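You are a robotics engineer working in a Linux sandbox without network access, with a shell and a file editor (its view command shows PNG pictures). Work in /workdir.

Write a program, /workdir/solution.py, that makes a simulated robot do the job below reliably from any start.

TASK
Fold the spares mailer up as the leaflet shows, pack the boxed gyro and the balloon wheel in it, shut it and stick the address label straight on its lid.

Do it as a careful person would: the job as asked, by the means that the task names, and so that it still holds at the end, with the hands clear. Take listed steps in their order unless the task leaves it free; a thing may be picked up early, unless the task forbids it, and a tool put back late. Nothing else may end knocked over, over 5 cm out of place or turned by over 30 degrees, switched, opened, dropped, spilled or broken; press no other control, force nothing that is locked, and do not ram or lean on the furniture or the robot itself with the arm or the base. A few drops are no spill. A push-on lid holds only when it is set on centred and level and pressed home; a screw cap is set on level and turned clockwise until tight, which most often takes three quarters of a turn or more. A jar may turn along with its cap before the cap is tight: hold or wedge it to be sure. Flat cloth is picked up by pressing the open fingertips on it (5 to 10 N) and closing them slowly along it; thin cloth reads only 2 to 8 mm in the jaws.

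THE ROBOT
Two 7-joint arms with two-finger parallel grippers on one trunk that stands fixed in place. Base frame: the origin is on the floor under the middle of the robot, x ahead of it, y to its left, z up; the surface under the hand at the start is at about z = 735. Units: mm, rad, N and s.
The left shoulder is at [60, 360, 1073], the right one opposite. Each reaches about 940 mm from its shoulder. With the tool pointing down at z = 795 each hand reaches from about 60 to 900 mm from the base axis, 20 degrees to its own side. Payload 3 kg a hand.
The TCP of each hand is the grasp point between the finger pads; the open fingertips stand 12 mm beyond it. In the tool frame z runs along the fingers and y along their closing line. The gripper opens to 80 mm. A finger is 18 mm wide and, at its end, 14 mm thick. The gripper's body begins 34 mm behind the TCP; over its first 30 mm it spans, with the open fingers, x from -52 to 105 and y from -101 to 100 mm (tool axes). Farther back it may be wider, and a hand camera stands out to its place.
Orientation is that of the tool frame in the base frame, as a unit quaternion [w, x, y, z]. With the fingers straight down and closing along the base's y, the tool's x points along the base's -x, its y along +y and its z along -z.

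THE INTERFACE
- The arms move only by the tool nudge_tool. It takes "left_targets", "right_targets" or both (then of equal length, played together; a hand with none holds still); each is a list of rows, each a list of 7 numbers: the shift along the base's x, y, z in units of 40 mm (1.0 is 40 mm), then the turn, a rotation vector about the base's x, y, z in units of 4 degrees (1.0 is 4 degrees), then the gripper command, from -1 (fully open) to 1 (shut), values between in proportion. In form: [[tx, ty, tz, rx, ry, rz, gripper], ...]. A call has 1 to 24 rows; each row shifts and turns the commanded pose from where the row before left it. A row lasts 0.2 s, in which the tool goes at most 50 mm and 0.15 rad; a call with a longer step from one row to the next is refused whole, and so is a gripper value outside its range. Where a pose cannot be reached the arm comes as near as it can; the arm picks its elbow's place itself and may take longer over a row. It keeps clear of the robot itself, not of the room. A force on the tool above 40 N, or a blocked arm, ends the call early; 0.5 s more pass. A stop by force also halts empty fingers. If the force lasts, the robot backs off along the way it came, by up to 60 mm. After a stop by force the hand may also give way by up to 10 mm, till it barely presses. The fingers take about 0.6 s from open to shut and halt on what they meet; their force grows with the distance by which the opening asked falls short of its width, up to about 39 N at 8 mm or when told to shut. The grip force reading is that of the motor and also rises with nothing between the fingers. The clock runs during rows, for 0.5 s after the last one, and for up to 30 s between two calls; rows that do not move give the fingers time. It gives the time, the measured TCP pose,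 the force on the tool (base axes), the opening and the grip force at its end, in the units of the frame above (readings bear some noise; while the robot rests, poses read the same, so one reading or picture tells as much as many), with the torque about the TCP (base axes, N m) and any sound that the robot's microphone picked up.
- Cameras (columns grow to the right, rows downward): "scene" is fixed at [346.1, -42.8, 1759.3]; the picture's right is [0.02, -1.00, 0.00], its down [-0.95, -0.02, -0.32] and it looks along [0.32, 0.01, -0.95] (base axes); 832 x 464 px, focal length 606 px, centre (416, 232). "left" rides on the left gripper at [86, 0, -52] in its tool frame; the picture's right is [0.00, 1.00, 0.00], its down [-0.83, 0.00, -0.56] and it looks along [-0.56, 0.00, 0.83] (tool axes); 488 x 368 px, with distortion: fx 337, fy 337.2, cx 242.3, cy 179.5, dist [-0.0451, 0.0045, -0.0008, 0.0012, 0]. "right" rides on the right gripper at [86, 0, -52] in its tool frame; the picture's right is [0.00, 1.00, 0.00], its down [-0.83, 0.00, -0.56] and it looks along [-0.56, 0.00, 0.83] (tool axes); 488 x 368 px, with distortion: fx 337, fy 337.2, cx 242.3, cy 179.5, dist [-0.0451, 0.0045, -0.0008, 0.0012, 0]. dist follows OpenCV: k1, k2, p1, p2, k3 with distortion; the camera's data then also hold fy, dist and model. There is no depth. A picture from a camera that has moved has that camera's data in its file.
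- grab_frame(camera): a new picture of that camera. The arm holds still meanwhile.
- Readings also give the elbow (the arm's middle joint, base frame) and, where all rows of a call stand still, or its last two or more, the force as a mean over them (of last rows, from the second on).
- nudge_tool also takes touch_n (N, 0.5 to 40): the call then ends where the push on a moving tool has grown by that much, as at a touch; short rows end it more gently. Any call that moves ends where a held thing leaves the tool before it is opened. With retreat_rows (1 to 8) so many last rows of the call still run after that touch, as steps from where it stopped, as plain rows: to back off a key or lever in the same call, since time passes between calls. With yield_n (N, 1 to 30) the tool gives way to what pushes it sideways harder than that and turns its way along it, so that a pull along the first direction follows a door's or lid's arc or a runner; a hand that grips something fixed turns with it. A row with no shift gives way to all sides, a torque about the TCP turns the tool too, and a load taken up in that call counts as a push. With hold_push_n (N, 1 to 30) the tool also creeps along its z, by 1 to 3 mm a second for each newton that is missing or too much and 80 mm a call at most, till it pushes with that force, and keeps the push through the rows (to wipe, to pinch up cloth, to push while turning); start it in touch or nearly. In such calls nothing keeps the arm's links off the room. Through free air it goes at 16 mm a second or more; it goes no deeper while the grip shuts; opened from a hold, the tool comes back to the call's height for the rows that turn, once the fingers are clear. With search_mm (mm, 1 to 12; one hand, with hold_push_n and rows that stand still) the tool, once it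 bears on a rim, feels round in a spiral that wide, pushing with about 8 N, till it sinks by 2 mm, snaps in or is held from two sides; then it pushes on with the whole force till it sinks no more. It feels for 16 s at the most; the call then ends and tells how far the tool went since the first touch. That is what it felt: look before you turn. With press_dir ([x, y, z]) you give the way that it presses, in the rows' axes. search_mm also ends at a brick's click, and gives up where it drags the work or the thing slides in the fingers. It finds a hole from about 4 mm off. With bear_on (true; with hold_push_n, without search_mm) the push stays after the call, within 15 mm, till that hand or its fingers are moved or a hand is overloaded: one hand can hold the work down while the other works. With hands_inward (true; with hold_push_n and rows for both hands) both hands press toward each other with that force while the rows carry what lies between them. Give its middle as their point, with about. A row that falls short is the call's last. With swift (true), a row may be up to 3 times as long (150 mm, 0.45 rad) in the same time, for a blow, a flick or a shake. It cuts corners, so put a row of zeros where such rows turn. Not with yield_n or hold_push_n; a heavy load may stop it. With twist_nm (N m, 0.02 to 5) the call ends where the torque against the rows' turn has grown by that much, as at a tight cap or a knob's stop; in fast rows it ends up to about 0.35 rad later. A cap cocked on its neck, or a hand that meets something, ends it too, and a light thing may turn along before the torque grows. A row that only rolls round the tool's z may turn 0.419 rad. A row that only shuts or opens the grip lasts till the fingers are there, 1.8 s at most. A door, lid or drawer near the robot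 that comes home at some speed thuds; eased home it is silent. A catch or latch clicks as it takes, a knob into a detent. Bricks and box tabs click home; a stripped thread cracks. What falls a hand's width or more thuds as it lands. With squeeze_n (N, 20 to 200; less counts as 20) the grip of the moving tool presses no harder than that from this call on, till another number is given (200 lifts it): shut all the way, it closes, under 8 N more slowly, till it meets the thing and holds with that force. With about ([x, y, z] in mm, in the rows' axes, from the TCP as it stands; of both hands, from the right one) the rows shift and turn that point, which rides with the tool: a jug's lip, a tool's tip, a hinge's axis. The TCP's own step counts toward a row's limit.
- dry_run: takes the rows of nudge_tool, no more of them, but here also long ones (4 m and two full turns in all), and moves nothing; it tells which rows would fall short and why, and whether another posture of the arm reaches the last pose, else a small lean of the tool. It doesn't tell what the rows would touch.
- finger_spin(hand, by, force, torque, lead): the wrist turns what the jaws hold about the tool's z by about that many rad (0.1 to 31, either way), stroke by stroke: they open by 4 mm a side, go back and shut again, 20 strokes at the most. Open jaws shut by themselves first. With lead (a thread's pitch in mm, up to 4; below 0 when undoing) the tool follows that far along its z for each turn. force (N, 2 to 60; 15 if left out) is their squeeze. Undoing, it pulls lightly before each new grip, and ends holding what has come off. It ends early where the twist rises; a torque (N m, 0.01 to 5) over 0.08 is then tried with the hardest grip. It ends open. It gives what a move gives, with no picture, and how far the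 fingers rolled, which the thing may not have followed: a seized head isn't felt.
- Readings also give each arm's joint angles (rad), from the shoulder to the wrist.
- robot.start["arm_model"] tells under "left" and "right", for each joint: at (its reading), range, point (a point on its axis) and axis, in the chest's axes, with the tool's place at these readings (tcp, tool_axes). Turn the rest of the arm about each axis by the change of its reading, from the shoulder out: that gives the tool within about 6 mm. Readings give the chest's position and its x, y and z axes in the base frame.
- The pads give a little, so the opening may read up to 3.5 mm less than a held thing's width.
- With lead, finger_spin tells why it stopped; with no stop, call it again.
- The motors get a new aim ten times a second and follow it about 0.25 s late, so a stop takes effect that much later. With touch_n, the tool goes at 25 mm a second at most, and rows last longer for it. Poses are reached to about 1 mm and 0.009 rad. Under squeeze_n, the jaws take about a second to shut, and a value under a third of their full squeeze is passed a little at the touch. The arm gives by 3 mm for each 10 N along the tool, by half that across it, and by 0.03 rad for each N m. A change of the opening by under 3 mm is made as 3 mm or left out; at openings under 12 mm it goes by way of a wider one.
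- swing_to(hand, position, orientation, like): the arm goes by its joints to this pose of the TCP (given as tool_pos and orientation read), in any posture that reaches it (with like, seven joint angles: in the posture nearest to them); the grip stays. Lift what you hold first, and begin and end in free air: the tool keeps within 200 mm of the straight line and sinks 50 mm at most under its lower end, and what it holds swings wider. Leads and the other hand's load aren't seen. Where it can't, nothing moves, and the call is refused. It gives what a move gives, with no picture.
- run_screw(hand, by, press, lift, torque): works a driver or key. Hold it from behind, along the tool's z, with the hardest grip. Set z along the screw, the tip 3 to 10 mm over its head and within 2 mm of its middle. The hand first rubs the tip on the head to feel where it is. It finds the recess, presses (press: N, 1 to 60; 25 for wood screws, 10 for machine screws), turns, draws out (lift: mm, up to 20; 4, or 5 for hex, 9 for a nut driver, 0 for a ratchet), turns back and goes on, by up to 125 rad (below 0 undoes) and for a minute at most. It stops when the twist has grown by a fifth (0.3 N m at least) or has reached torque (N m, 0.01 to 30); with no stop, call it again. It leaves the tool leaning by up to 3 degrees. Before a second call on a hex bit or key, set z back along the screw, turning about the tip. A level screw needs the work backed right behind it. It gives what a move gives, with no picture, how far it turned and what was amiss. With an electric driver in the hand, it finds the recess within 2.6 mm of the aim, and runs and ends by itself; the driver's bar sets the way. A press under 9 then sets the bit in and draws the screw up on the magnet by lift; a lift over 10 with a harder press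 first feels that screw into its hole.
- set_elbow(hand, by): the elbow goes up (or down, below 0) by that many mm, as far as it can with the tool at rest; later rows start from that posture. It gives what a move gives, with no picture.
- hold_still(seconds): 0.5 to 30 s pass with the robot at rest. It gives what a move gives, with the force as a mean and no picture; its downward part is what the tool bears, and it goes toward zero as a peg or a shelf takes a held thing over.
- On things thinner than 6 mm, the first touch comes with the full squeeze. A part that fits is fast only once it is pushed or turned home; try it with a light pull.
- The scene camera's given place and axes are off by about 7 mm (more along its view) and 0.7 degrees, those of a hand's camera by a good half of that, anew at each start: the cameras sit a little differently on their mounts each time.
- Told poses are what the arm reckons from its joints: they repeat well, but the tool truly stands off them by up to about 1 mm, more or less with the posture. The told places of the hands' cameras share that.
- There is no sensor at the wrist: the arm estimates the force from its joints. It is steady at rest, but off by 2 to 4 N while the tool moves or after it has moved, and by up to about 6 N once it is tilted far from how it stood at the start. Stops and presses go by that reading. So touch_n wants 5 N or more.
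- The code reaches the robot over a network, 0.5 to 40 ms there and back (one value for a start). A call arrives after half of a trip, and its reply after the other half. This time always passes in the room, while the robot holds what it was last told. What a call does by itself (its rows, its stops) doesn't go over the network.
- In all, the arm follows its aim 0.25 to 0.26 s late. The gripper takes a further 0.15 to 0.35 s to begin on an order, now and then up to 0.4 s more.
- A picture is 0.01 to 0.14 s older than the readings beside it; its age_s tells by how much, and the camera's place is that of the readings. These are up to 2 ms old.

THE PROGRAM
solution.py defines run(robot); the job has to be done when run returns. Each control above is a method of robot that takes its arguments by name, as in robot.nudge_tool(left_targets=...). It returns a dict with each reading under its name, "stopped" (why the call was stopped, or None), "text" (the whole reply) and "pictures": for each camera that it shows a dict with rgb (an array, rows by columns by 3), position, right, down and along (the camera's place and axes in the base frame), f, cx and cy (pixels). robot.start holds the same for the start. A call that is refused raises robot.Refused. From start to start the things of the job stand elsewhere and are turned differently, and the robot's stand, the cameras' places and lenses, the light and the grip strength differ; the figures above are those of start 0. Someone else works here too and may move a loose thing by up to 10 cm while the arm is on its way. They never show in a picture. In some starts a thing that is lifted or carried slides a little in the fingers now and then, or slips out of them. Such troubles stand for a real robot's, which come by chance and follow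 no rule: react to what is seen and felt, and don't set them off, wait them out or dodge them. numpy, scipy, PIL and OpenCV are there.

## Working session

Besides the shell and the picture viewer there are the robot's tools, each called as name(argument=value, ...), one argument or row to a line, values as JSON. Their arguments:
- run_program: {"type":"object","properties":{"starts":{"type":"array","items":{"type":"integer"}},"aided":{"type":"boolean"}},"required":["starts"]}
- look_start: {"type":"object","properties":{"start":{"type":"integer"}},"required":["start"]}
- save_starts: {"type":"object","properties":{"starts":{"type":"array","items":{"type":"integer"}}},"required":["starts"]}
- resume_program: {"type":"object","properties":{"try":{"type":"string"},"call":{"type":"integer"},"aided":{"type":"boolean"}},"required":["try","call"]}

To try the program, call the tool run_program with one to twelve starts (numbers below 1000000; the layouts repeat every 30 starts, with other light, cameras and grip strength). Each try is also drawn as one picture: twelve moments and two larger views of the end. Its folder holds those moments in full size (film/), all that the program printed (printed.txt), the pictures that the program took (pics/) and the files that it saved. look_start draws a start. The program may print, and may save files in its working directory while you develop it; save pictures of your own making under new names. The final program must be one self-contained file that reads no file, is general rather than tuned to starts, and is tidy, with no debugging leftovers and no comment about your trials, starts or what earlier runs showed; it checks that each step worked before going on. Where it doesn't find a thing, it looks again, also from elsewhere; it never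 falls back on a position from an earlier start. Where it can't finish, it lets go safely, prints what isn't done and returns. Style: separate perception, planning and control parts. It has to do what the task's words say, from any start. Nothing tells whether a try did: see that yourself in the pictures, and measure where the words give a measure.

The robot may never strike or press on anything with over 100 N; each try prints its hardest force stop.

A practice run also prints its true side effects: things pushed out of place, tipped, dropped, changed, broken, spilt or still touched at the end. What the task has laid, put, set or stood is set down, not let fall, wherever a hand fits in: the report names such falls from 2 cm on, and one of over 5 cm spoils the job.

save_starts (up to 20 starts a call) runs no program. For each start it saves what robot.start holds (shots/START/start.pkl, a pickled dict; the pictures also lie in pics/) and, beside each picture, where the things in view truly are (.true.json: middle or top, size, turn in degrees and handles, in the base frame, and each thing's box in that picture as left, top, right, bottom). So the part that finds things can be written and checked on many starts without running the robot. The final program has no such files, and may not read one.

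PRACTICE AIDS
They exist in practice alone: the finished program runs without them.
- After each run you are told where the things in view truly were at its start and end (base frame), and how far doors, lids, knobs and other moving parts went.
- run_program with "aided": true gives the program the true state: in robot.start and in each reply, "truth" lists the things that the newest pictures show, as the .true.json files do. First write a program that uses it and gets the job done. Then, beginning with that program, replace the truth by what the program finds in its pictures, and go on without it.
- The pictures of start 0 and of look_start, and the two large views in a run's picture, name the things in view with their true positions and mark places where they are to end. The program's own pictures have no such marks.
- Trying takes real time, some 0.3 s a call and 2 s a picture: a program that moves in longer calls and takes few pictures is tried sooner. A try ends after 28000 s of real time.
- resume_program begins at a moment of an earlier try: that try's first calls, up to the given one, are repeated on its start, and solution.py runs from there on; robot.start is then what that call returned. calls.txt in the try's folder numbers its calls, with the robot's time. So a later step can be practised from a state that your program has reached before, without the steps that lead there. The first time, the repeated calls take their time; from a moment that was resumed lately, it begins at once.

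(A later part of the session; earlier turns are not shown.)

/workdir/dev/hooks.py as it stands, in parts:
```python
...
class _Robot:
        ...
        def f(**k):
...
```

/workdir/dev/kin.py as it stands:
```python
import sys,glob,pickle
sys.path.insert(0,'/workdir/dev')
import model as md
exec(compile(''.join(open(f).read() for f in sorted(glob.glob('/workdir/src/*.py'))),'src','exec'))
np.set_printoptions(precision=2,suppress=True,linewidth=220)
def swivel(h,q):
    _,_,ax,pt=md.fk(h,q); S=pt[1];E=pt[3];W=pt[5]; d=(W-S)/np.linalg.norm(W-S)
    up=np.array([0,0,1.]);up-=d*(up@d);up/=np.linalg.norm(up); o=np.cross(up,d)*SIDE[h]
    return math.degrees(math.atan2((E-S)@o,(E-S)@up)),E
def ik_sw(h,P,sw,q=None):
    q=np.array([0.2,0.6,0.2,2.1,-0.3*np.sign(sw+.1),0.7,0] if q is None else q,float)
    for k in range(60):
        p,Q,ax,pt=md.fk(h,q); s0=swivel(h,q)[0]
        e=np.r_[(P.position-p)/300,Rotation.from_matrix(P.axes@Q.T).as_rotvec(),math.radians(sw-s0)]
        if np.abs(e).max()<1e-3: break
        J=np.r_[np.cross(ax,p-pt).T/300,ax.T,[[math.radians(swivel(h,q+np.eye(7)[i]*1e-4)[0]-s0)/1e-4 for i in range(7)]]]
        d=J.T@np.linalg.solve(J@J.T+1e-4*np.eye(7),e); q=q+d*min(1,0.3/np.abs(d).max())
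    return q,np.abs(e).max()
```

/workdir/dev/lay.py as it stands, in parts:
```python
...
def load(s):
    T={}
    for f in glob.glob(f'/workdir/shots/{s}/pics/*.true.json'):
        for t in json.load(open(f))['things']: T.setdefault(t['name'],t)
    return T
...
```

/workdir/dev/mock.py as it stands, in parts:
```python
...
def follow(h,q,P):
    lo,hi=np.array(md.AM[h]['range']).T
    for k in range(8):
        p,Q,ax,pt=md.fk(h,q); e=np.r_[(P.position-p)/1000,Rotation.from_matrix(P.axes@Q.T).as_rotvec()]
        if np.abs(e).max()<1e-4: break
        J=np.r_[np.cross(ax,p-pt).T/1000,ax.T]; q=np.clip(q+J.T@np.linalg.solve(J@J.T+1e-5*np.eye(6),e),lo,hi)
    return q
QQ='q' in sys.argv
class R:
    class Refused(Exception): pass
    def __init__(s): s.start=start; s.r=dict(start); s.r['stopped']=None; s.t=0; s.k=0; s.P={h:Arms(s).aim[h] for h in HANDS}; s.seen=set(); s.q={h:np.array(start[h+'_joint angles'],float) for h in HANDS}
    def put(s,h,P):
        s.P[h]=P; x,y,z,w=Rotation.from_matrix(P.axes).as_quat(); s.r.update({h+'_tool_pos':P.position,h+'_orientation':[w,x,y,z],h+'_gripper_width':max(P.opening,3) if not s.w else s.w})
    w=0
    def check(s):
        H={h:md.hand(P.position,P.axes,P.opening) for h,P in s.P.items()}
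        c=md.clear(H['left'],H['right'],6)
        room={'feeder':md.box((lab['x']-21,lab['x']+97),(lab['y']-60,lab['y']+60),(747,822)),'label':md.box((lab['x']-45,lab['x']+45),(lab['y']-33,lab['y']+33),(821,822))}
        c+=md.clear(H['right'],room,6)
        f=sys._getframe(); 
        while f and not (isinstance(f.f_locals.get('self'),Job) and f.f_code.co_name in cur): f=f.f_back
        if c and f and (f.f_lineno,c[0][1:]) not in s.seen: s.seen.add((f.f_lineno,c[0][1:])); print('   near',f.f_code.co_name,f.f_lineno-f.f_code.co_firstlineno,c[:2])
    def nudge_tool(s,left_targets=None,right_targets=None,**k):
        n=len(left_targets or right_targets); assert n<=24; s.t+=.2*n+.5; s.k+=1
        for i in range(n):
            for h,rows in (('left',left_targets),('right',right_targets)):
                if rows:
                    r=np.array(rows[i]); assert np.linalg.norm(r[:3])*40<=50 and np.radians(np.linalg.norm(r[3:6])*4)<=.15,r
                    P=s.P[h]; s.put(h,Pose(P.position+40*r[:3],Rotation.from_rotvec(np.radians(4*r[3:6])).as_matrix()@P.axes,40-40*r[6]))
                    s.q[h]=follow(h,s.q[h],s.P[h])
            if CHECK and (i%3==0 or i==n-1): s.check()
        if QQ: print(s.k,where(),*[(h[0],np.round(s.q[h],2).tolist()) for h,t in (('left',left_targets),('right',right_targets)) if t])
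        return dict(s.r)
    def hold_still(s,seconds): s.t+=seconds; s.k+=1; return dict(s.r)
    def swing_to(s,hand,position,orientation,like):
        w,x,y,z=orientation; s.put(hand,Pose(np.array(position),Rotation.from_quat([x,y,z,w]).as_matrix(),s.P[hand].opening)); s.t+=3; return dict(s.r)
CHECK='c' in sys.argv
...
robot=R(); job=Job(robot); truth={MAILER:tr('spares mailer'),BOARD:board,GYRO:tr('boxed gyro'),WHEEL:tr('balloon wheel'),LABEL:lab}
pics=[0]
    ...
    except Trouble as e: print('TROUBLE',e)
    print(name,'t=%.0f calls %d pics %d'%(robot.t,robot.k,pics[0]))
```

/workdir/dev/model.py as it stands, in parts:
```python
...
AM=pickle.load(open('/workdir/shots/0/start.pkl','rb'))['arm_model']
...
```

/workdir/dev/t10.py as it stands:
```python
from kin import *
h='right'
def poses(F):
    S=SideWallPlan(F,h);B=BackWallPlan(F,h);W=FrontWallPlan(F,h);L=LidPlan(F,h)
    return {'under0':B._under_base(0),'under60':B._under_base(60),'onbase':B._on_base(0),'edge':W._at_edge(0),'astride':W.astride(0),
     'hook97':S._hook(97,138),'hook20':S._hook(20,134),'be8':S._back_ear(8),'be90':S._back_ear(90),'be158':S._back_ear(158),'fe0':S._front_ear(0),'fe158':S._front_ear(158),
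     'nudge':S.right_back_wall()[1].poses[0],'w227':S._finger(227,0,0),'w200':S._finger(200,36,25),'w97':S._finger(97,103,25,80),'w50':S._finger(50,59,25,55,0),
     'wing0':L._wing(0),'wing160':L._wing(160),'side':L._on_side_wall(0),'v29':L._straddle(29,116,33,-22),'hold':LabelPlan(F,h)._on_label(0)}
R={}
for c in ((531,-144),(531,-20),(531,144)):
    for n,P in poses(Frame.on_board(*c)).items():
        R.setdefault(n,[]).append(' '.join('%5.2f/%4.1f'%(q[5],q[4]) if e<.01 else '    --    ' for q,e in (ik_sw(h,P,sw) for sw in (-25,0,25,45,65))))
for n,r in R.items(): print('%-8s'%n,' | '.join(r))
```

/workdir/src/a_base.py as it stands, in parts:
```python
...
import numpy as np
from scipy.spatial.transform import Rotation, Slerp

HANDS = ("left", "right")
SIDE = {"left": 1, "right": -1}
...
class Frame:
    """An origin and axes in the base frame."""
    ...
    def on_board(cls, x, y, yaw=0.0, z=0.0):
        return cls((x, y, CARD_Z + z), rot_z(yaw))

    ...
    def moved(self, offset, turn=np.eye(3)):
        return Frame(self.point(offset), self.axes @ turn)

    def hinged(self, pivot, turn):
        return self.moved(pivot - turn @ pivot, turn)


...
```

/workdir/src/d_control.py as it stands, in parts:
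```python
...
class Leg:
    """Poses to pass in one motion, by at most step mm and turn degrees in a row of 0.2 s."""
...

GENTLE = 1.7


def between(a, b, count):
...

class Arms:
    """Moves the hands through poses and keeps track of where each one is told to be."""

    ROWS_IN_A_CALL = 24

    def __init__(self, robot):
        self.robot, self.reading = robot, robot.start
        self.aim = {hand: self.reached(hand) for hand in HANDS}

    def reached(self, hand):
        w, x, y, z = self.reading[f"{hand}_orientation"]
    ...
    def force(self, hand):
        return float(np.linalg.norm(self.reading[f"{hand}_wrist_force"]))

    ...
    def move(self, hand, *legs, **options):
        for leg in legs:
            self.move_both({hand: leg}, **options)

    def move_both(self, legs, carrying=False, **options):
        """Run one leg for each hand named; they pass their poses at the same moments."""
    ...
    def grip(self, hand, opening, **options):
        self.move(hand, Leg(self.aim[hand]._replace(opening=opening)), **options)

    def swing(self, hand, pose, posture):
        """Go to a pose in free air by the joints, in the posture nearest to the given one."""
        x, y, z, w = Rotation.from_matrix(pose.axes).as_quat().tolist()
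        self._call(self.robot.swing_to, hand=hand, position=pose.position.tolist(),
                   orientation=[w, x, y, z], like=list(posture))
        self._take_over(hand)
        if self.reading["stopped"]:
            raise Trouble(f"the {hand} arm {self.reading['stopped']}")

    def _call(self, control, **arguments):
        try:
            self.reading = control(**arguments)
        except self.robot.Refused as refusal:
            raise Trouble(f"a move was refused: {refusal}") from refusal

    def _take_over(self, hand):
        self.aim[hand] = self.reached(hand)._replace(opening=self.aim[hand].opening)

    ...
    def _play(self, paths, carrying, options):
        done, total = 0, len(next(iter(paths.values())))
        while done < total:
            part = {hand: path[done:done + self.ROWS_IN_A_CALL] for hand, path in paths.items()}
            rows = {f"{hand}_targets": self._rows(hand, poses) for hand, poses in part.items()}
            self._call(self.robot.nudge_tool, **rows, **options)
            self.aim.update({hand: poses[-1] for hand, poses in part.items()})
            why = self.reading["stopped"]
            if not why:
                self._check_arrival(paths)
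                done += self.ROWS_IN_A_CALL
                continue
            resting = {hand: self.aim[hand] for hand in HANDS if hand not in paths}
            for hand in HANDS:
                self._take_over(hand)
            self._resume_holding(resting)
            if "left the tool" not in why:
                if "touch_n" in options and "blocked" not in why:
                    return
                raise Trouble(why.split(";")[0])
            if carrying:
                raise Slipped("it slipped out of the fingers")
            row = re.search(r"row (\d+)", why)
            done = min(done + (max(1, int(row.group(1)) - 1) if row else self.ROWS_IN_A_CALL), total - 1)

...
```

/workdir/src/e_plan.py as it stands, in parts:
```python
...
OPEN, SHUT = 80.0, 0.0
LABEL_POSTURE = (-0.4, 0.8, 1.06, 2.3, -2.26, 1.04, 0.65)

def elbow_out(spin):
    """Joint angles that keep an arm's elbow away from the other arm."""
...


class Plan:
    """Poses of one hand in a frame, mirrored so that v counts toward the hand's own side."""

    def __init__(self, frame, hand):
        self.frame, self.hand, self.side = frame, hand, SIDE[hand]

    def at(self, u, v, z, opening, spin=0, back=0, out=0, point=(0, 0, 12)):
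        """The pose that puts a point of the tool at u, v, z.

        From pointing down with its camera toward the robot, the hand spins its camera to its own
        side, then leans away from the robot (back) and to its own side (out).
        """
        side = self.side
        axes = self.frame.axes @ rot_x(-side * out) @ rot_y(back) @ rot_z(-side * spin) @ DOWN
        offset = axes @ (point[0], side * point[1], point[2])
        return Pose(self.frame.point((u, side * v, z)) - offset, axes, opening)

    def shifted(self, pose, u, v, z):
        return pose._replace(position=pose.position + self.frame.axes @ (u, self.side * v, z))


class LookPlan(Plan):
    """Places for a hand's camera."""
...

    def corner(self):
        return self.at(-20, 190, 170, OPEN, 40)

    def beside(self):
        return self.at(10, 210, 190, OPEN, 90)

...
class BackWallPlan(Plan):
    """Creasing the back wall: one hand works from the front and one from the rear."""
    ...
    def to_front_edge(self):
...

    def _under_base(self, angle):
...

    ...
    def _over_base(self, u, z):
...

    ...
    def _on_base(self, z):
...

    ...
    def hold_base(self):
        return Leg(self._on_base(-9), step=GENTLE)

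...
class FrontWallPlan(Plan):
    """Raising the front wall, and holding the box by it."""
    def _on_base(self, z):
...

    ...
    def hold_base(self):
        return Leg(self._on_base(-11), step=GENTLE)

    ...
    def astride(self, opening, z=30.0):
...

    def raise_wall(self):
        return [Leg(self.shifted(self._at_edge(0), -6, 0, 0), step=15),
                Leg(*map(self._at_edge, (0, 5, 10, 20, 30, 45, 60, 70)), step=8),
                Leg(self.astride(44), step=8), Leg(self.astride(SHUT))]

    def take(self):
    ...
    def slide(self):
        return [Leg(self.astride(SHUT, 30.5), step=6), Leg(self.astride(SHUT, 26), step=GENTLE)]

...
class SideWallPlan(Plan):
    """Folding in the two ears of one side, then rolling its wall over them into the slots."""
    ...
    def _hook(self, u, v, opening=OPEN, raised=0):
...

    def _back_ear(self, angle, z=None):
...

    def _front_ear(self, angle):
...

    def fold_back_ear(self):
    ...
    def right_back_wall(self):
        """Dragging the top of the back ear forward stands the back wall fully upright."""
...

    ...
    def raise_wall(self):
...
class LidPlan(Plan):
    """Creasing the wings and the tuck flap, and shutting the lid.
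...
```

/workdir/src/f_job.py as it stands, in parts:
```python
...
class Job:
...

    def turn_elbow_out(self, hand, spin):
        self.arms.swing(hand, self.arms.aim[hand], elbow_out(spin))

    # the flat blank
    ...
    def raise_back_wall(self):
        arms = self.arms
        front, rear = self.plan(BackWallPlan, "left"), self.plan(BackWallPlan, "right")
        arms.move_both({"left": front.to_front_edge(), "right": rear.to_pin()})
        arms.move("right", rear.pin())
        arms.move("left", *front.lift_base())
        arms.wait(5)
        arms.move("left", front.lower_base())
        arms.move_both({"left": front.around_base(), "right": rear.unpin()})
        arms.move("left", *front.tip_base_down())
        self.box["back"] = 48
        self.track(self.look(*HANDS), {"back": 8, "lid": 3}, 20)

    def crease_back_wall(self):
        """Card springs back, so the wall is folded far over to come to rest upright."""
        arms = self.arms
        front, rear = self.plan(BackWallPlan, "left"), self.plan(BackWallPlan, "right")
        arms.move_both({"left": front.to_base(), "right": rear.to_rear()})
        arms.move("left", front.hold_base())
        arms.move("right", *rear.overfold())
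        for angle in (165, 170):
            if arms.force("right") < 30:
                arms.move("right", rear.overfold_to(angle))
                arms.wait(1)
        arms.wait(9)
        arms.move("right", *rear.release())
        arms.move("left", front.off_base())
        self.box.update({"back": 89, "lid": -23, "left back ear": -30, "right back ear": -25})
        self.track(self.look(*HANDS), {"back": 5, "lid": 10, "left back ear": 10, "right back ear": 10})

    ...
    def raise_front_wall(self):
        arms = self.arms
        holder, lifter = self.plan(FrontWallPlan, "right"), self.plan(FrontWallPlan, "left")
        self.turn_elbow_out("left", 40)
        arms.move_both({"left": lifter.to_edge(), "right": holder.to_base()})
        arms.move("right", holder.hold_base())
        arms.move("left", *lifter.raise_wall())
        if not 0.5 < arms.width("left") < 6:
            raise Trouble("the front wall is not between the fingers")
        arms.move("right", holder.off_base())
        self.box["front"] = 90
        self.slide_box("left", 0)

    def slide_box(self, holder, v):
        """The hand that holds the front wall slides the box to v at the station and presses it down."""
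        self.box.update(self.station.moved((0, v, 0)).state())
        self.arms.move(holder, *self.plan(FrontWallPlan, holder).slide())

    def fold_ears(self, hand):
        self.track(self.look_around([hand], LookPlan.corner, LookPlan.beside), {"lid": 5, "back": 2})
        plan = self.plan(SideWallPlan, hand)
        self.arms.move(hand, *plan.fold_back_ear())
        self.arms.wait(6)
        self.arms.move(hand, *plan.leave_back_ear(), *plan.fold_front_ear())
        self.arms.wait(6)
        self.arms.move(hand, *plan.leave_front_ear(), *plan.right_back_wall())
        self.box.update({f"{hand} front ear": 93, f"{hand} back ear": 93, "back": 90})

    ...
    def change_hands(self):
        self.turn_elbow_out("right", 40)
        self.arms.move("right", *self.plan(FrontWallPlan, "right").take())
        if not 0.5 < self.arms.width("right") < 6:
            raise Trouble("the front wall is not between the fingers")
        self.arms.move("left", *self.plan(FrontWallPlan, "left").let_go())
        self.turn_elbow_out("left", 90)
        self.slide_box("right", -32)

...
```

```bash
cd /workdir/dev; python3 t10.py; nproc
```

```text
under0    0.20/ 2.7  0.25/-2.6  0.55/-2.3  0.80/-2.3  1.05/-2.3 |  0.02/ 2.3  0.25/-2.0  0.61/-2.0  0.89/-2.1  1.15/-2.2 |  0.02/ 0.4  0.32/-1.3  0.67/-1.6  0.95/-1.8  1.22/-2.0
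under60   0.49/ 1.8  0.10/ 1.9  0.06/-1.9  0.37/-1.8  0.67/-1.9 |  0.33/ 1.8 -0.04/ 1.9  0.20/-1.8  0.50/-1.9  0.79/-1.9 |  0.21/ 1.5     --      0.35/-1.6  0.63/-1.7  0.91/-1.9
onbase    0.13/ 1.8  0.12/-1.8  0.49/-1.8  0.78/-1.9  1.06/-2.0 |  0.12/ 1.1  0.20/-1.2  0.56/-1.6  0.85/-1.8  1.13/-1.9 |  0.31/ 0.4  0.40/-0.7  0.68/-1.3  0.93/-1.5  1.18/-1.8
edge      0.17/ 2.5  0.18/-2.5  0.51/-2.2  0.77/-2.2  1.03/-2.3 |  0.04/ 2.0  0.22/-1.9  0.58/-1.9  0.87/-2.0  1.14/-2.1 |  0.05/ 0.4  0.32/-1.3  0.66/-1.6  0.94/-1.8  1.21/-1.9
astride   0.55/ 1.0  0.31/ 0.0  0.53/-1.0  0.81/-1.3  1.11/-1.5 |  0.60/ 0.9  0.39/ 0.0  0.57/-0.8  0.84/-1.2  1.12/-1.4 |  0.72/ 0.7  0.57/ 0.0  0.70/-0.7  0.91/-1.1  1.16/-1.3
hook97    0.86/ 1.6  0.50/ 1.3  0.16/ 0.7  0.22/-0.9  0.51/-1.3 |  0.76/ 1.7  0.40/ 1.5     --      0.19/-1.2  0.47/-1.5 |  0.61/ 1.7  0.28/ 1.4 -0.06/-0.2  0.23/-1.4  0.50/-1.6
hook20    0.95/ 1.4  0.59/ 1.1  0.29/ 0.4  0.37/-0.7  0.65/-1.2 |  0.87/ 1.6  0.51/ 1.3  0.16/ 0.6  0.26/-0.9  0.55/-1.3 |  0.76/ 1.6  0.41/ 1.3  0.08/ 0.5  0.24/-1.1  0.52/-1.4
be8       0.24/ 2.2 -0.02/-2.8  0.31/-2.1  0.57/-2.1  0.83/-2.2 |  0.10/ 2.0  0.09/-2.0  0.44/-2.0  0.71/-2.0  0.97/-2.1 |  0.00/ 1.0  0.23/-1.4  0.57/-1.7  0.84/-1.9  1.10/-2.0
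be90      0.23/ 1.9 -0.01/-2.0  0.35/-1.9  0.64/-1.9  0.92/-2.0 |  0.14/ 1.6  0.09/-1.6  0.46/-1.8  0.75/-1.9  1.03/-2.0 |  0.15/ 0.8  0.24/-1.0  0.58/-1.5  0.85/-1.7  1.12/-1.9
be158     0.20/ 1.9  0.02/-1.9  0.38/-1.9  0.67/-1.9  0.94/-2.0 |  0.13/ 1.5  0.12/-1.5  0.48/-1.7  0.76/-1.8  1.03/-2.0 |  0.18/ 0.6  0.28/-0.9  0.59/-1.4  0.86/-1.7  1.11/-1.9
fe0       0.36/ 1.5 -0.01/-0.7  0.38/-1.5  0.70/-1.6  1.01/-1.8 |  0.34/ 1.3  0.06/-0.7  0.44/-1.4  0.75/-1.6  1.05/-1.7 |  0.38/ 1.0  0.22/-0.4  0.53/-1.2  0.82/-1.4  1.11/-1.6
fe158     0.58/ 0.9  0.36/ 0.0  0.56/-0.9  0.84/-1.2  1.13/-1.4 |  0.63/ 0.9  0.42/ 0.1  0.59/-0.8  0.85/-1.2  1.13/-1.4 |  0.74/ 0.8  0.58/ 0.1  0.69/-0.6  0.90/-1.0  1.15/-1.3
nudge     0.32/ 1.2  0.09/-0.5  0.44/-1.3  0.73/-1.6  1.03/-1.7 |  0.33/ 0.9  0.21/-0.5  0.52/-1.2  0.80/-1.5  1.09/-1.7 |  0.45/ 0.6  0.42/-0.4  0.66/-1.1  0.91/-1.4  1.16/-1.6
w227      0.49/ 1.0  0.24/-0.0  0.49/-1.0  0.78/-1.4  1.07/-1.6 |  0.50/ 1.0  0.26/-0.0  0.50/-1.0  0.78/-1.3  1.08/-1.5 |  0.56/ 0.9  0.36/-0.0  0.56/-0.9  0.82/-1.2  1.09/-1.5
w200      0.92/ 1.3  0.59/ 0.9  0.39/-0.0  0.53/-0.8  0.80/-1.2 |  0.86/ 1.4  0.50/ 1.0  0.25/ 0.1  0.42/-0.9  0.70/-1.3 |  0.77/ 1.5  0.42/ 1.1  0.16/-0.0  0.37/-1.0  0.64/-1.4
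w97       0.94/ 1.2  0.60/ 0.8  0.41/ 0.0  0.54/-0.7  0.80/-1.1 |  0.86/ 1.3  0.51/ 1.0  0.29/-0.0  0.45/-0.8  0.73/-1.2 |  0.77/ 1.4  0.44/ 0.9  0.25/-0.1  0.43/-0.9  0.70/-1.3
w50       0.86/ 1.4  0.51/ 1.0  0.27/ 0.0  0.43/-0.9  0.71/-1.3 |  0.79/ 1.4  0.44/ 1.1  0.19/-0.0  0.39/-1.0  0.67/-1.3 |  0.71/ 1.4  0.40/ 0.9  0.22/-0.2  0.41/-1.0  0.67/-1.3
wing0     1.41/ 1.3  1.10/ 1.0  0.86/ 0.5  0.77/ 0.1  0.83/-0.4 |  1.30/ 1.4  0.98/ 1.1  0.70/ 0.7  0.59/ 0.1  0.65/-0.5 |  1.14/ 1.6  0.84/ 1.2  0.56/ 0.7  0.43/ 0.1  0.51/-0.6
wing160   1.59/ 1.6  1.25/ 1.3  0.92/ 1.0  0.71/ 0.6  0.62/ 0.0 |  1.47/ 1.8  1.13/ 1.5  0.79/ 1.2  0.54/ 0.8  0.39/ 0.1 |  1.28/ 2.0  0.97/ 1.7  0.64/ 1.4  0.40/ 1.0  0.20/ 0.3
side      1.10/ 1.4  0.74/ 1.2  0.42/ 0.6  0.37/-0.3  0.58/-1.0 |  1.00/ 1.6  0.63/ 1.3  0.29/ 0.8  0.20/-0.4  0.46/-1.1 |  0.86/ 1.7  0.52/ 1.4  0.19/ 0.9  0.14/-0.7  0.41/-1.3
v29       0.16/ 1.4  0.10/-1.3  0.49/-1.6  0.79/-1.7  1.09/-1.9 |  0.17/ 0.8  0.24/-1.0  0.60/-1.4  0.89/-1.6  1.18/-1.8 |  0.36/ 0.3  0.45/-0.7  0.74/-1.2  0.99/-1.5  1.25/-1.7
hold      0.69/ 2.3 -0.74/-0.7  0.15/-3.5  0.19/-2.7  0.39/-2.4 |  0.49/ 2.4 -0.65/-0.4  0.17/-2.9  0.33/-2.5  0.53/-2.4 |  0.21/ 2.3 -0.44/ 0.0  0.22/-2.3  0.43/-2.3  0.64/-2.3
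2
```

```bash
cd /workdir
python3 - <<'E'
import re
p='src/d_control.py'; s=open(p).read()
s=s.replace('''class Arms:
    """Moves''','''class Linkage:
    """One arm's joints. Its swivel is how far the elbow is turned outward from straight up."""

    def __init__(self, start, hand):
        self.model, self.side = start["arm_model"][hand], SIDE[hand]
        self.chest = Frame(start["chest position"], np.array(start["chest axes"]).T)

    def forward(self, joints):
        """The tool's frame and the swivel at these joint angles."""
        model, link, points = self.model, self.chest, []
        for point, axis, change in zip(np.array(model["point"]), np.array(model["axis"]),
                                       np.subtract(joints, model["at"])):
            points.append(link.point(point))
            link = link.hinged(point, Rotation.from_rotvec(axis * change).as_matrix())
        to_elbow, to_wrist = points[3] - points[1], points[5] - points[1]
        to_wrist /= np.linalg.norm(to_wrist)
        left = np.cross((0, 0, 1), to_wrist)
        swivel = math.atan2(self.side * to_elbow @ left, to_elbow @ np.cross(to_wrist, left))
        return link.moved(model["tcp"], np.array(model["tool_axes"]).T), math.degrees(swivel)

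    def posture(self, pose, swivel):
        """The joint angles that reach a pose with this swivel."""
        def errors(joints):
            tool, reached = self.forward(joints)
            return [*(tool.origin - pose.position) / 300,
                    *Rotation.from_matrix(tool.axes @ pose.axes.T).as_rotvec(), (reached - swivel) / 200]

        low, high = np.array(self.model["range"]).T
        low[5] = 0
        tries = [least_squares(errors, (-0.3, 0.7, 0.9, 2.1, -0.9, 0.8, roll), bounds=(low, high), xtol=1e-4)
                 for roll in (0.5, -2.0)]
        return min(tries, key=lambda result: result.cost).x


class Arms:
    """Moves''')
s=s.replace('''        self.aim = {hand: self.reached(hand) for hand in HANDS}
''','''        self.aim = {hand: self.reached(hand) for hand in HANDS}
        self.linkages = {hand: Linkage(robot.start, hand) for hand in HANDS}
''')
s=s.replace('''    def swing(self, hand, pose, posture):
        """Go to a pose in free air by the joints, in the posture nearest to the given one."""
''','''    def swivel(self, hand):
        return self.linkages[hand].forward(self.reading[f"{hand}_joint angles"])[1]

    def turn_elbow(self, hand, swivel):
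        """Turn the elbow in free air, so that the wrist won't have to pass through its straight place."""
        now, pose = self.swivel(hand), self.aim[hand]
        if abs(swivel - now) > 8:
            for part in np.linspace(now, swivel, math.ceil(abs(swivel - now) / 40) + 1)[1:]:
                self.swing(hand, pose, part)

    def swing(self, hand, pose, swivel):
        """Go to a pose in free air by the joints."""
        posture = self.linkages[hand].posture(pose, swivel).tolist()
''').replace('like=list(posture))','like=posture)')
open(p,'w').write(s)
p='src/a_base.py'; s=open(p).read()
s=s.replace('from scipy.spatial.transform','from scipy.optimize import least_squares\nfrom scipy.spatial.transform')
open(p,'w').write(s)
E
cat > dev/t11.py <<'E'
from kin import *
import time
st=pickle.load(open('/workdir/shots/0/start.pkl','rb'))
for h in HANDS:
  L=Linkage(st,h)
  for c in ((531,-144),(531,96),(590,0)):
    P=LookPlan(Frame.on_board(*c),h)
    for n,p in (('corner',P.corner()),('beside',P.beside())):
        t=time.time(); Q=[L.posture(p,s) for s in (-20,0,30,65)]; dt=(time.time()-t)/4
        dev=lambda a,b:max(np.linalg.norm(L.forward(a+(b-a)*k)[0].origin-p.position) for k in np.linspace(0,1,11))
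        print(h,c,n,'%.2f'%dt,[round(dev(a,b)) for a,b in zip(Q,Q[1:])],round(dev(Q[1],Q[3])),[round(L.forward(q)[1]) for q in Q],Q[1],Q[3])
E
cd dev; python3 t11.py
```

```text
left (531, -144) corner 0.04 [34, 63, 20] 174 [-20, 0, 30, 65] [ 0.61  0.2   0.    2.21 -0.    0.74 -0.09] [-0.71  1.12  1.53  2.11 -1.2   1.31  0.64]
left (531, -144) beside 0.04 [34, 62, 20] 173 [-20, 0, 30, 65] [ 0.55  0.2   0.    2.15 -0.    0.8  -1.02] [-0.74  1.11  1.55  2.05 -1.16  1.34 -0.31]
left (531, 96) corner 0.04 [50, 96, 9] 197 [-20, 0, 30, 65] [ 0.17 -0.04 -0.    2.53 -0.    0.65 -0.54] [-1.42  1.11  1.65  2.42 -1.2   1.28  0.27]
left (531, 96) beside 0.04 [59, 92, 10] 195 [-20, 0, 30, 65] [ 0.12 -0.01 -0.01  2.43 -0.    0.73 -1.46] [-1.41  1.1   1.66  2.32 -1.16  1.32 -0.68]
left (590, 0) corner 0.04 [37, 66, 18] 177 [-20, 0, 30, 65] [ 0.32  0.17  0.    2.25 -0.    0.72 -0.38] [-1.03  1.12  1.54  2.15 -1.2   1.3   0.37]
left (590, 0) beside 0.04 [34, 63, 19] 174 [-20, 0, 30, 65] [ 0.27  0.19  0.    2.16 -0.    0.79 -1.3 ] [-1.03  1.11  1.55  2.06 -1.16  1.34 -0.59]
right (531, -144) corner 0.04 [47, 98, 9] 198 [-20, 0, 30, 65] [ 0.06 -0.05 -0.    2.55 -0.    0.65 -0.64] [-1.54  1.12  1.66  2.44 -1.2   1.28  0.17]
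right (531, -144) beside 0.04 [56, 93, 10] 195 [-20, 0, 30, 65] [ 0.02 -0.02 -0.01  2.44 -0.    0.72 -1.56] [-1.51  1.1   1.66  2.34 -1.16  1.32 -0.78]
right (531, 96) corner 0.04 [40, 71, 17] 181 [-20, 0, 30, 65] [ 0.53  0.13  0.    2.3  -0.    0.71 -0.16] [-0.86  1.11  1.56  2.2  -1.2   1.3   0.59]
right (531, 96) beside 0.04 [40, 70, 17] 179 [-20, 0, 30, 65] [ 0.47  0.14  0.    2.23 -0.    0.77 -1.1 ] [-0.88  1.1   1.58  2.14 -1.16  1.33 -0.36]
right (590, 0) corner 0.04 [37, 66, 18] 178 [-20, 0, 30, 65] [ 0.32  0.17  0.    2.25 -0.    0.72 -0.38] [-1.03  1.12  1.54  2.15 -1.2   1.3   0.37]
right (590, 0) beside 0.04 [34, 63, 19] 174 [-20, 0, 30, 65] [ 0.27  0.19  0.    2.16 -0.    0.79 -1.3 ] [-1.03  1.11  1.55  2.06 -1.16  1.34 -0.59]
```

```bash
cd /workdir; python3 - <<'E'
p='src/d_control.py'; s=open(p).read()
a=s.index('    def forward(self, joints):'); b=s.index('    def posture(self')
s=s[:a]+'''    def forward(self, joints):
        """The tool's frame, the swivel and the elbow's height at these joint angles."""
        model, link, points = self.model, self.chest, []
        for point, axis, change in zip(np.array(model["point"]), np.array(model["axis"]),
                                       np.subtract(joints, model["at"])):
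            points.append(link.point(point))
            link = link.hinged(point, Rotation.from_rotvec(axis * change).as_matrix())
        to_elbow, to_wrist = points[3] - points[1], points[5] - points[1]
        to_wrist /= np.linalg.norm(to_wrist)
        left = np.cross((0, 0, 1), to_wrist)
        swivel = math.atan2(self.side * to_elbow @ left, to_elbow @ np.cross(to_wrist, left))
        return link.moved(model["tcp"], np.array(model["tool_axes"]).T), math.degrees(swivel), points[3][2]

'''+s[b:]
s=s.replace("tool, reached = self.forward(joints)","tool, reached, _ = self.forward(joints)")
a=s.index('    def swivel(self, hand):'); b=s.index('    def swing(self')
s=s[:a]+'''    def turn_elbow(self, hand, swivel):
        """With the tool at rest, raise or lower an elbow that is already turned outward."""
        linkage = self.linkages[hand]
        _, now, height = linkage.forward(self.reading[f"{hand}_joint angles"])
        if now > 5 and abs(swivel - now) > 8:
            wanted = linkage.forward(linkage.posture(self.aim[hand], swivel))[2]
            self._call(self.robot.set_elbow, hand=hand, by=float(wanted - height))
            self._take_over(hand)

    def bear_down(self, hand, force):
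        """Lower or ease a hand that rests on the work until it presses with about this force."""
        for _ in range(3):
            missing = force - self.reading[f"{hand}_wrist_force"][2]
            if abs(missing) < 3:
                return
            pose, sink = self.aim[hand], np.clip(missing / STIFFNESS, -6, 3)
            self.move(hand, Leg(pose._replace(position=pose.position - (0, 0, sink)), step=GENTLE))

'''+s[b:]
s=s.replace("GENTLE = 1.7\n","GENTLE = 1.7\nSTIFFNESS = 3.0\n")
open(p,'w').write(s)

p='src/e_plan.py'; s=open(p).read()
a=s.index('LABEL_POSTURE'); b=s.index('class Plan:')
s=s[:a]+'ELBOW_OUT, ELBOW_UP = 62, 20\n\n\n'+s[b:]
s=s.replace('''    def corner(self):
        return self.at(-20, 190, 170, OPEN, 40)
''','''    def aloft(self):
        return self.at(0, 260, 290, OPEN, 40)

    def corner(self):
        return self.at(-20, 190, 170, OPEN, 40)
''')
s=s.replace("return Leg(self._on_base(-9), step=GENTLE)","return Leg(self._on_base(-6), step=GENTLE)")
s=s.replace("return Leg(self._on_base(-11), step=GENTLE)","return Leg(self._on_base(-6), step=GENTLE)")
s=s.replace('''                Leg(self.astride(44), step=8), Leg(self.astride(SHUT))]
''','''                Leg(self.astride(44), step=8)]
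''')
s=s.replace("Leg(self.astride(SHUT, 26), step=GENTLE)]","Leg(self.astride(SHUT, 28), step=GENTLE)]")
open(p,'w').write(s)

p='src/f_job.py'; s=open(p).read()
s=s.replace('''    def turn_elbow_out(self, hand, spin):
        self.arms.swing(hand, self.arms.aim[hand], elbow_out(spin))
''','''    def swing_elbows_out(self):
        """With its elbow out, an arm keeps away from the other one and its wrist stays bent."""
        poses = {hand: self.plan(LookPlan, hand).aloft() for hand in HANDS}
        self.arms.move_both({hand: Leg(pose) for hand, pose in poses.items()})
        for hand, pose in poses.items():
            self.arms.swing(hand, pose, ELBOW_UP)
            self.arms.turn_elbow(hand, ELBOW_OUT)
''')
s=s.replace('''        arms = self.arms
        front, rear = self.plan(BackWallPlan, "left"), self.plan(BackWallPlan, "right")
        arms.move_both({"left": front.to_front_edge()''','''        arms = self.arms
        self.swing_elbows_out()
        front, rear = self.plan(BackWallPlan, "left"), self.plan(BackWallPlan, "right")
        arms.move_both({"left": front.to_front_edge()''')
s=s.replace('''        arms.move("left", front.hold_base())
''','''        arms.move("left", front.hold_base())
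        arms.bear_down("left", 23)
''')
s=s.replace('''        self.turn_elbow_out("left", 40)
''','''        for hand in HANDS:
            arms.turn_elbow(hand, ELBOW_OUT)
''')
s=s.replace('''        arms.move("right", holder.hold_base())
        arms.move("left", *lifter.raise_wall())
''','''        arms.move("right", holder.hold_base())
        arms.bear_down("right", 22)
        arms.move("left", *lifter.raise_wall())
        arms.bear_down("right", 14)
        arms.grip("left", SHUT)
''')
s=s.replace('''        self.arms.move(holder, *self.plan(FrontWallPlan, holder).slide())
''','''        self.arms.move(holder, *self.plan(FrontWallPlan, holder).slide())
        self.arms.bear_down(holder, 15)
''')
s=s.replace('''        plan = self.plan(SideWallPlan, hand)
        self.arms.move(hand, *plan.fold_back_ear())''','''        self.arms.turn_elbow(hand, ELBOW_OUT)
        plan = self.plan(SideWallPlan, hand)
        self.arms.move(hand, *plan.fold_back_ear())''')
s=s.replace('''        plan = self.plan(SideWallPlan, hand)
        arms.move(hand, *plan.raise_wall()''','''        arms.turn_elbow(hand, ELBOW_OUT)
        plan = self.plan(SideWallPlan, hand)
        arms.move(hand, *plan.raise_wall()''')
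s=s.replace('''        self.turn_elbow_out("right", 40)
''','''        self.arms.turn_elbow("right", ELBOW_OUT)
''').replace('''        self.turn_elbow_out("left", 90)
''','')
s=s.replace('self.slide_box("right", -32)','self.slide_box("right", -45)')
s=s.replace('LABEL_POSTURE','50')
open(p,'w').write(s)

p='dev/mock.py'; s=open(p).read()
s=s.replace("s.t+=3; return dict(s.r)","s.t+=3; s.q[hand]=np.array(like); s.r[hand+'_joint angles']=s.q[hand]; return dict(s.r)\n    def set_elbow(s,hand,by):\n        L=Linkage(start,hand); z=L.forward(s.q[hand])[2]+by; Q=[L.posture(s.P[hand],w) for w in (20,35,50,62)]; s.q[hand]=min(Q,key=lambda q:abs(L.forward(q)[2]-z)); s.r[hand+'_joint angles']=s.q[hand]; s.t+=2; return dict(s.r)")
s=s.replace("s.q[h]=follow(h,s.q[h],s.P[h])","s.q[h]=q=follow(h,s.q[h],s.P[h]); s.r[h+'_joint angles']=q; lo,hi=np.array(md.AM[h]['range']).T; m=np.minimum(q-lo,hi-q); W[h].append((q[5],LK[h].forward(q)[1],m.min(),m.argmin()+1,s.k))")
s=s.replace("class R:","W={h:[] for h in HANDS}; LK={h:Linkage(start,h) for h in HANDS}\nArms.bear_down=lambda *a:None\nclass R:")
s=s.replace("    print(name,'t=%.0f calls %d pics %d'%(robot.t,robot.k,pics[0]))","""    o=''
    for h in HANDS:
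        w=np.array(W[h]); W[h]=[]
        o+=' | %s q6 %5.2f sw %3.0f..%3.0f lim %.2f(%d)'%(h[0],w[:,0].min(),w[:,1].min(),w[:,1].max(),w[:,2].min(),w[w[:,2].argmin(),3]) if len(w) else ' |'+' '*38
    print('%-24s t=%3.0f'%(name,robot.t),o)""")
open(p,'w').write(s)
E
cd dev; for s in 0 3 19; do python3 mock.py $s; done
```

```text
finding the things       t= 10  | l q6  0.76 sw  -2..  7 lim 0.69(4) | r q6  0.75 sw   0..  3 lim 0.88(4)
placing the blank        t= 24  | l q6  0.52 sw  -3..  4 lim 0.25(7) | r q6  0.52 sw  -6..  2 lim 0.32(7)
raising the back wall    t= 64  | l q6  0.52 sw  -0.. 60 lim 0.05(7) | r q6  0.81 sw  -0.. 84 lim 0.08(2)
creasing the back wall   t= 99  | l q6  0.76 sw  39.. 46 lim 0.32(7) | r q6  1.28 sw  67.. 85 lim 0.12(2)
raising the front wall   t=117  | l q6  1.02 sw  56.. 65 lim 0.49(2) | r q6  0.91 sw  48.. 66 lim 0.63(2)
folding the right ears   t=163  |                                       | r q6  0.61 sw  55.. 79 lim 0.20(2)
locking the right wall   t=200  |                                       | r q6  0.78 sw  54.. 71 lim 0.36(2)
changing hands           t=209  | l q6  1.14 sw  63.. 65 lim 0.49(2) | r q6  1.16 sw  63.. 68 lim 0.44(2)
folding the left ears    t=256  | l q6  0.65 sw  57.. 80 lim 0.17(2) |                                      
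locking the left wall    t=293  | l q6  0.77 sw  54.. 75 lim 0.35(2) |                                      
letting go of the tray   t=304  | l q6  1.27 sw  63.. 69 lim 0.56(2) | r q6  1.16 sw  60.. 68 lim 0.44(2)
packing the gyro         t=325  | l q6  1.18 sw  59.. 75 lim 0.22(2) |                                      
packing the wheel        t=339  | l q6  1.18 sw  70.. 73 lim 0.32(2) |                                      
creasing the wings       t=383  | l q6  0.59 sw  72.. 97 lim 0.00(2) | r q6  0.59 sw  50.. 94 lim 0.00(2)
shutting the lid         t=417  | l q6  0.51 sw  35.. 84 lim 0.15(2) | r q6  0.77 sw  34.. 49 lim 0.77(2)
peeling the label        t=438  |                                       | r q6  0.55 sw  31.. 54 lim 0.40(5)
sticking the label on    t=491  | l q6  0.81 sw  29.. 81 lim 0.15(2) | r q6  0.58 sw  49.. 55 lim 0.35(4)
finding the things       t= 10  | l q6  0.78 sw  -0..  6 lim 0.79(4) | r q6  0.67 sw  -2..  1 lim 0.60(4)
placing the blank        t= 24  | l q6  0.53 sw  -6..  3 lim 0.06(7) | r q6  0.35 sw  -2..  1 lim 0.47(7)
raising the back wall    t= 64  | l q6  0.78 sw  -0.. 61 lim 0.00(7) | r q6  0.75 sw  -1.. 82 lim 0.15(2)
creasing the back wall   t= 99  | l q6  1.03 sw  53.. 59 lim 0.25(7) | r q6  1.24 sw  65.. 81 lim 0.19(2)
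raising the front wall   t=116  | l q6  1.07 sw  52.. 63 lim 0.48(2) | r q6  0.69 sw  36.. 64 lim 0.54(1)
folding the right ears   t=162  |                                       | r q6  0.44 sw  47.. 73 lim 0.33(2)
locking the right wall   t=197  |                                       | r q6  0.78 sw  51.. 70 lim 0.41(2)
changing hands           t=206  | l q6  1.13 sw  61.. 63 lim 0.48(2) | r q6  1.11 sw  63.. 66 lim 0.47(4)
folding the left ears    t=252  | l q6  0.60 sw  55.. 77 lim 0.22(2) |                                      
locking the left wall    t=290  | l q6  0.68 sw  57.. 75 lim 0.35(2) |                                      
letting go of the tray   t=300  | l q6  1.28 sw  63.. 70 lim 0.55(2) | r q6  1.11 sw  59.. 67 lim 0.49(4)
packing the gyro         t=319  | l q6  1.15 sw  61.. 72 lim 0.28(2) |                                      
packing the wheel        t=334  | l q6  1.17 sw  69.. 73 lim 0.29(2) |                                      
creasing the wings       t=378  | l q6  0.33 sw  73.. 97 lim 0.00(2) | r q6  0.77 sw  50.. 94 lim 0.00(2)
shutting the lid         t=412  | l q6  0.32 sw  34.. 82 lim 0.18(2) | r q6  0.71 sw  38.. 50 lim 0.52(4)
peeling the label        t=433  |                                       | r q6  0.32 sw  33.. 55 lim 0.34(5)
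sticking the label on    t=486  | l q6  0.78 sw  29.. 82 lim 0.12(2) | r q6  0.35 sw  46.. 57 lim 0.09(4)
finding the things       t= 10  | l q6  0.68 sw  -2..  3 lim 0.62(4) | r q6  0.74 sw  -0..  3 lim 0.84(4)
placing the blank        t= 24  | l q6  0.36 sw   1..  3 lim 0.31(7) | r q6  0.49 sw  -7..  1 lim 0.14(7)
raising the back wall    t= 64  | l q6  0.35 sw  -3.. 60 lim 0.00(7) | r q6  0.80 sw  -0.. 85 lim 0.06(2)
creasing the back wall   t= 99  | l q6  0.37 sw  16.. 34 lim 0.00(1) | r q6  1.23 sw  66.. 85 lim 0.12(2)
raising the front wall   t=118  | l q6  0.97 sw  57.. 62 lim 0.26(4) | r q6  0.89 sw  46.. 65 lim 0.48(7)
folding the right ears   t=163  |                                       | r q6  0.58 sw  52.. 75 lim 0.26(2)
locking the right wall   t=201  |                                       | r q6  0.71 sw  56.. 74 lim 0.37(2)
changing hands           t=209  | l q6  1.06 sw  61.. 62 lim 0.51(4) | r q6  1.17 sw  64.. 69 lim 0.42(2)
folding the left ears    t=256  | l q6  0.62 sw  54.. 78 lim 0.23(2) |                                      
locking the left wall    t=294  | l q6  0.74 sw  53.. 76 lim 0.40(2) |                                      
letting go of the tray   t=304  | l q6  1.27 sw  64.. 71 lim 0.53(2) | r q6  1.17 sw  61.. 69 lim 0.41(2)
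packing the gyro         t=326  | l q6  1.30 sw  59.. 80 lim 0.19(2) |                                      
packing the wheel        t=341  | l q6  1.36 sw  81.. 87 lim 0.14(2) |                                      
creasing the wings       t=385  | l q6  0.69 sw  87..101 lim 0.00(2) | r q6  0.38 sw  50.. 94 lim 0.00(2)
shutting the lid         t=419  | l q6  0.60 sw  40.. 86 lim 0.14(2) | r q6  0.87 sw  33.. 50 lim 0.75(2)
peeling the label        t=440  |                                       | r q6  0.74 sw  30.. 53 lim 0.41(5)
sticking the label on    t=493  | l q6  0.65 sw  23.. 82 lim 0.17(2) | r q6  0.78 sw  49.. 57 lim 0.35(4)
```

```bash
cd /workdir/dev; cat > t12.py <<'E'
from kin import *
st=pickle.load(open('/workdir/shots/0/start.pkl','rb')); h='right'; L=Linkage(st,h)
def poses(F):
    S=SideWallPlan(F,h);B=BackWallPlan(F,h);W=FrontWallPlan(F,h);Ld=LidPlan(F,h)
    return {'under0':B._under_base(0),'under30':B._under_base(30),'under60':B._under_base(60),'under103':B._under_base(103),'over':B._over_base(-115,175),'onbase':B._on_base(0),
     'be8':S._back_ear(8),'be90':S._back_ear(90),'fe0':S._front_ear(0),'nudge':S.right_back_wall()[1].poses[0],'hook97':S._hook(97,138)}
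R={}
for c in ((531,-144),(531,-20),(531,144)):
    for n,P in poses(Frame.on_board(*c)).items():
        R.setdefault(n,[]).append(' '.join('%4.2f/%4.2f/%4.2f'%(q[3],q[5],q[6]) for q in (L.posture(P,sw) for sw in (25,45,65))))
for n,r in R.items(): print('%-8s'%n,' | '.join(r))
E
python3 t12.py; python3 mock.py 19 q | sed -n 14,40p
```

```text
under0   2.62/0.64/2.08 2.65/0.80/2.00 2.70/1.05/1.77 | 2.45/0.71/2.08 2.49/0.92/2.08 2.52/1.15/1.97 | 2.10/0.66/2.08 2.11/0.97/2.08 2.15/1.22/2.04
under30  2.66/0.39/2.02 2.71/0.67/1.79 2.75/0.96/1.62 | 2.52/0.51/2.08 2.55/0.80/1.98 2.58/1.09/1.86 | 2.19/0.62/2.05 2.19/0.90/2.03 2.21/1.18/1.97
under60  2.53/0.06/1.81 2.58/0.37/1.59 2.62/0.67/1.45 | 2.41/0.20/2.03 2.45/0.50/1.87 2.48/0.79/1.75 | 2.13/0.35/2.04 2.14/0.63/2.00 2.16/0.91/1.93
under103 2.35/0.08/1.08 2.31/0.37/1.26 2.31/0.67/1.25 | 2.20/0.17/1.47 2.18/0.46/1.53 2.19/0.74/1.50 | 1.91/0.32/1.61 1.89/0.58/1.68 1.89/0.84/1.66
over     2.72/0.71/1.01 2.68/0.96/1.22 2.65/1.26/1.33 | 2.50/0.76/1.25 2.46/1.00/1.45 2.43/1.29/1.56 | 2.08/0.86/1.39 2.04/1.08/1.57 2.02/1.33/1.67
onbase   2.38/0.49/1.91 2.41/0.78/1.80 2.44/1.06/1.68 | 2.19/0.56/1.90 2.20/0.85/1.87 2.21/1.13/1.80 | 1.79/0.68/1.78 1.77/0.93/1.82 1.78/1.18/1.80
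be8      2.25/0.31/1.74 2.31/0.57/1.49 2.35/0.83/1.29 | 2.22/0.44/1.84 2.27/0.71/1.67 2.30/0.97/1.52 | 2.03/0.57/1.85 2.05/0.84/1.78 2.08/1.10/1.68
be90     2.37/0.35/1.61 2.41/0.64/1.45 2.44/0.92/1.32 | 2.30/0.46/1.74 2.32/0.75/1.65 2.35/1.03/1.54 | 2.05/0.58/1.76 2.06/0.85/1.75 2.07/1.12/1.69
fe0      2.60/0.38/1.16 2.60/0.70/1.17 2.61/1.01/1.12 | 2.52/0.44/1.41 2.51/0.75/1.44 2.52/1.05/1.41 | 2.28/0.53/1.54 2.26/0.82/1.63 2.26/1.11/1.64
nudge    2.31/0.44/1.21 2.30/0.73/1.26 2.31/1.03/1.24 | 2.18/0.52/1.35 2.16/0.80/1.42 2.16/1.09/1.42 | 1.85/0.66/1.40 1.83/0.91/1.50 1.82/1.16/1.52
hook97   2.33/0.16/-2.27 2.30/0.22/-1.06 2.24/0.51/-0.83 | 2.24/0.05/-2.24 2.19/0.19/-0.56 2.17/0.47/-0.46 | 2.03/0.00/-0.52 1.94/0.23/-0.16 1.94/0.50/-0.14
17 raise_back_wall:4 ('l', [2.32, -0.82, -2.07, 2.66, -2.16, 0.82, 2.07]) ('r', [-0.15, 1.63, 1.43, 1.12, -1.11, 1.54, -2.25])
18 raise_back_wall:4 ('l', [2.37, -0.92, -2.16, 2.61, -2.24, 0.86, 2.08]) ('r', [-0.14, 1.65, 1.41, 1.1, -1.12, 1.52, -2.27])
19 raise_back_wall:5 ('r', [-0.13, 1.67, 1.41, 1.09, -1.13, 1.51, -2.28])
20 raise_back_wall:6 ('l', [2.23, -0.75, -1.96, 2.66, -2.02, 0.77, 1.96])
21 raise_back_wall:6 ('l', [2.01, -0.79, -1.86, 2.44, -1.68, 0.38, 1.54])
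22 raise_back_wall:6 ('l', [2.12, -0.88, -1.93, 2.27, -1.57, 0.42, 1.39])
24 raise_back_wall:8 ('l', [2.02, -0.7, -1.84, 2.61, -1.94, 0.48, 1.86])
25 raise_back_wall:9 ('l', [2.06, -0.61, -1.57, 2.43, -0.92, 0.86, 1.13]) ('r', [-0.33, 1.29, 1.46, 1.24, -1.27, 1.56, -1.99])
26 raise_back_wall:10 ('l', [2.52, -0.71, -2.18, 2.47, -1.41, 0.59, 1.53])
27 raise_back_wall:10 ('l', [1.61, -0.68, -1.39, 2.6, -0.89, 0.92, 0.21])
raising the back wall    t= 64  | l q6  0.35 sw  -3.. 60 lim 0.00(7) | r q6  0.80 sw  -0.. 85 lim 0.06(2)
29 crease_back_wall:4 ('l', [2.86, -0.65, -2.41, 2.33, -1.72, 0.51, 1.91]) ('r', [-0.35, 1.56, 1.35, 1.23, -1.37, 1.23, -1.96])
30 crease_back_wall:5 ('l', [2.86, -0.7, -2.42, 2.31, -1.76, 0.53, 1.93])
31 crease_back_wall:7 ('r', [-0.5, 1.6, 1.41, 1.53, -1.14, 1.51, -2.2])
32 crease_back_wall:7 ('r', [-0.43, 1.56, 1.38, 1.56, -1.15, 1.55, -2.06])
33 crease_back_wall:7 ('r', [-0.45, 1.58, 1.36, 1.6, -1.17, 1.52, -2.05])
34 crease_back_wall:10 ('r', [-0.45, 1.58, 1.36, 1.6, -1.18, 1.51, -2.05])
36 crease_back_wall:10 ('r', [-0.45, 1.58, 1.35, 1.6, -1.18, 1.51, -2.05])
39 crease_back_wall:13 ('r', [-0.51, 1.6, 1.41, 1.55, -1.14, 1.51, -2.19])
40 crease_back_wall:13 ('r', [-0.4, 1.54, 1.43, 1.32, -1.26, 1.42, -2.27])
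41 crease_back_wall:13 ('r', [-0.82, 1.08, 1.6, 1.92, -1.1, 1.43, -0.49])
42 crease_back_wall:14 ('l', [1.53, -0.51, -1.32, 2.62, -0.72, 0.81, 0.1])
creasing the back wall   t= 99  | l q6  0.37 sw  16.. 34 lim 0.00(1) | r q6  1.23 sw  66.. 85 lim 0.12(2)
44 raise_front_wall:5 ('l', [-1.06, 1.05, 1.24, 2.67, -2.1, 1.01, 0.25]) ('r', [-0.27, 1.06, 0.99, 1.94, -1.2, 0.9, 1.59])
45 raise_front_wall:6 ('r', [-0.26, 1.08, 0.97, 1.93, -1.21, 0.89, 1.59])
46 raise_front_wall:8 ('l', [-0.99, 1.09, 1.14, 2.63, -2.19, 1.01, 0.28])
47 raise_front_wall:8 ('l', [-1.06, 1.04, 1.29, 2.58, -2.0, 0.98, 0.13])
```

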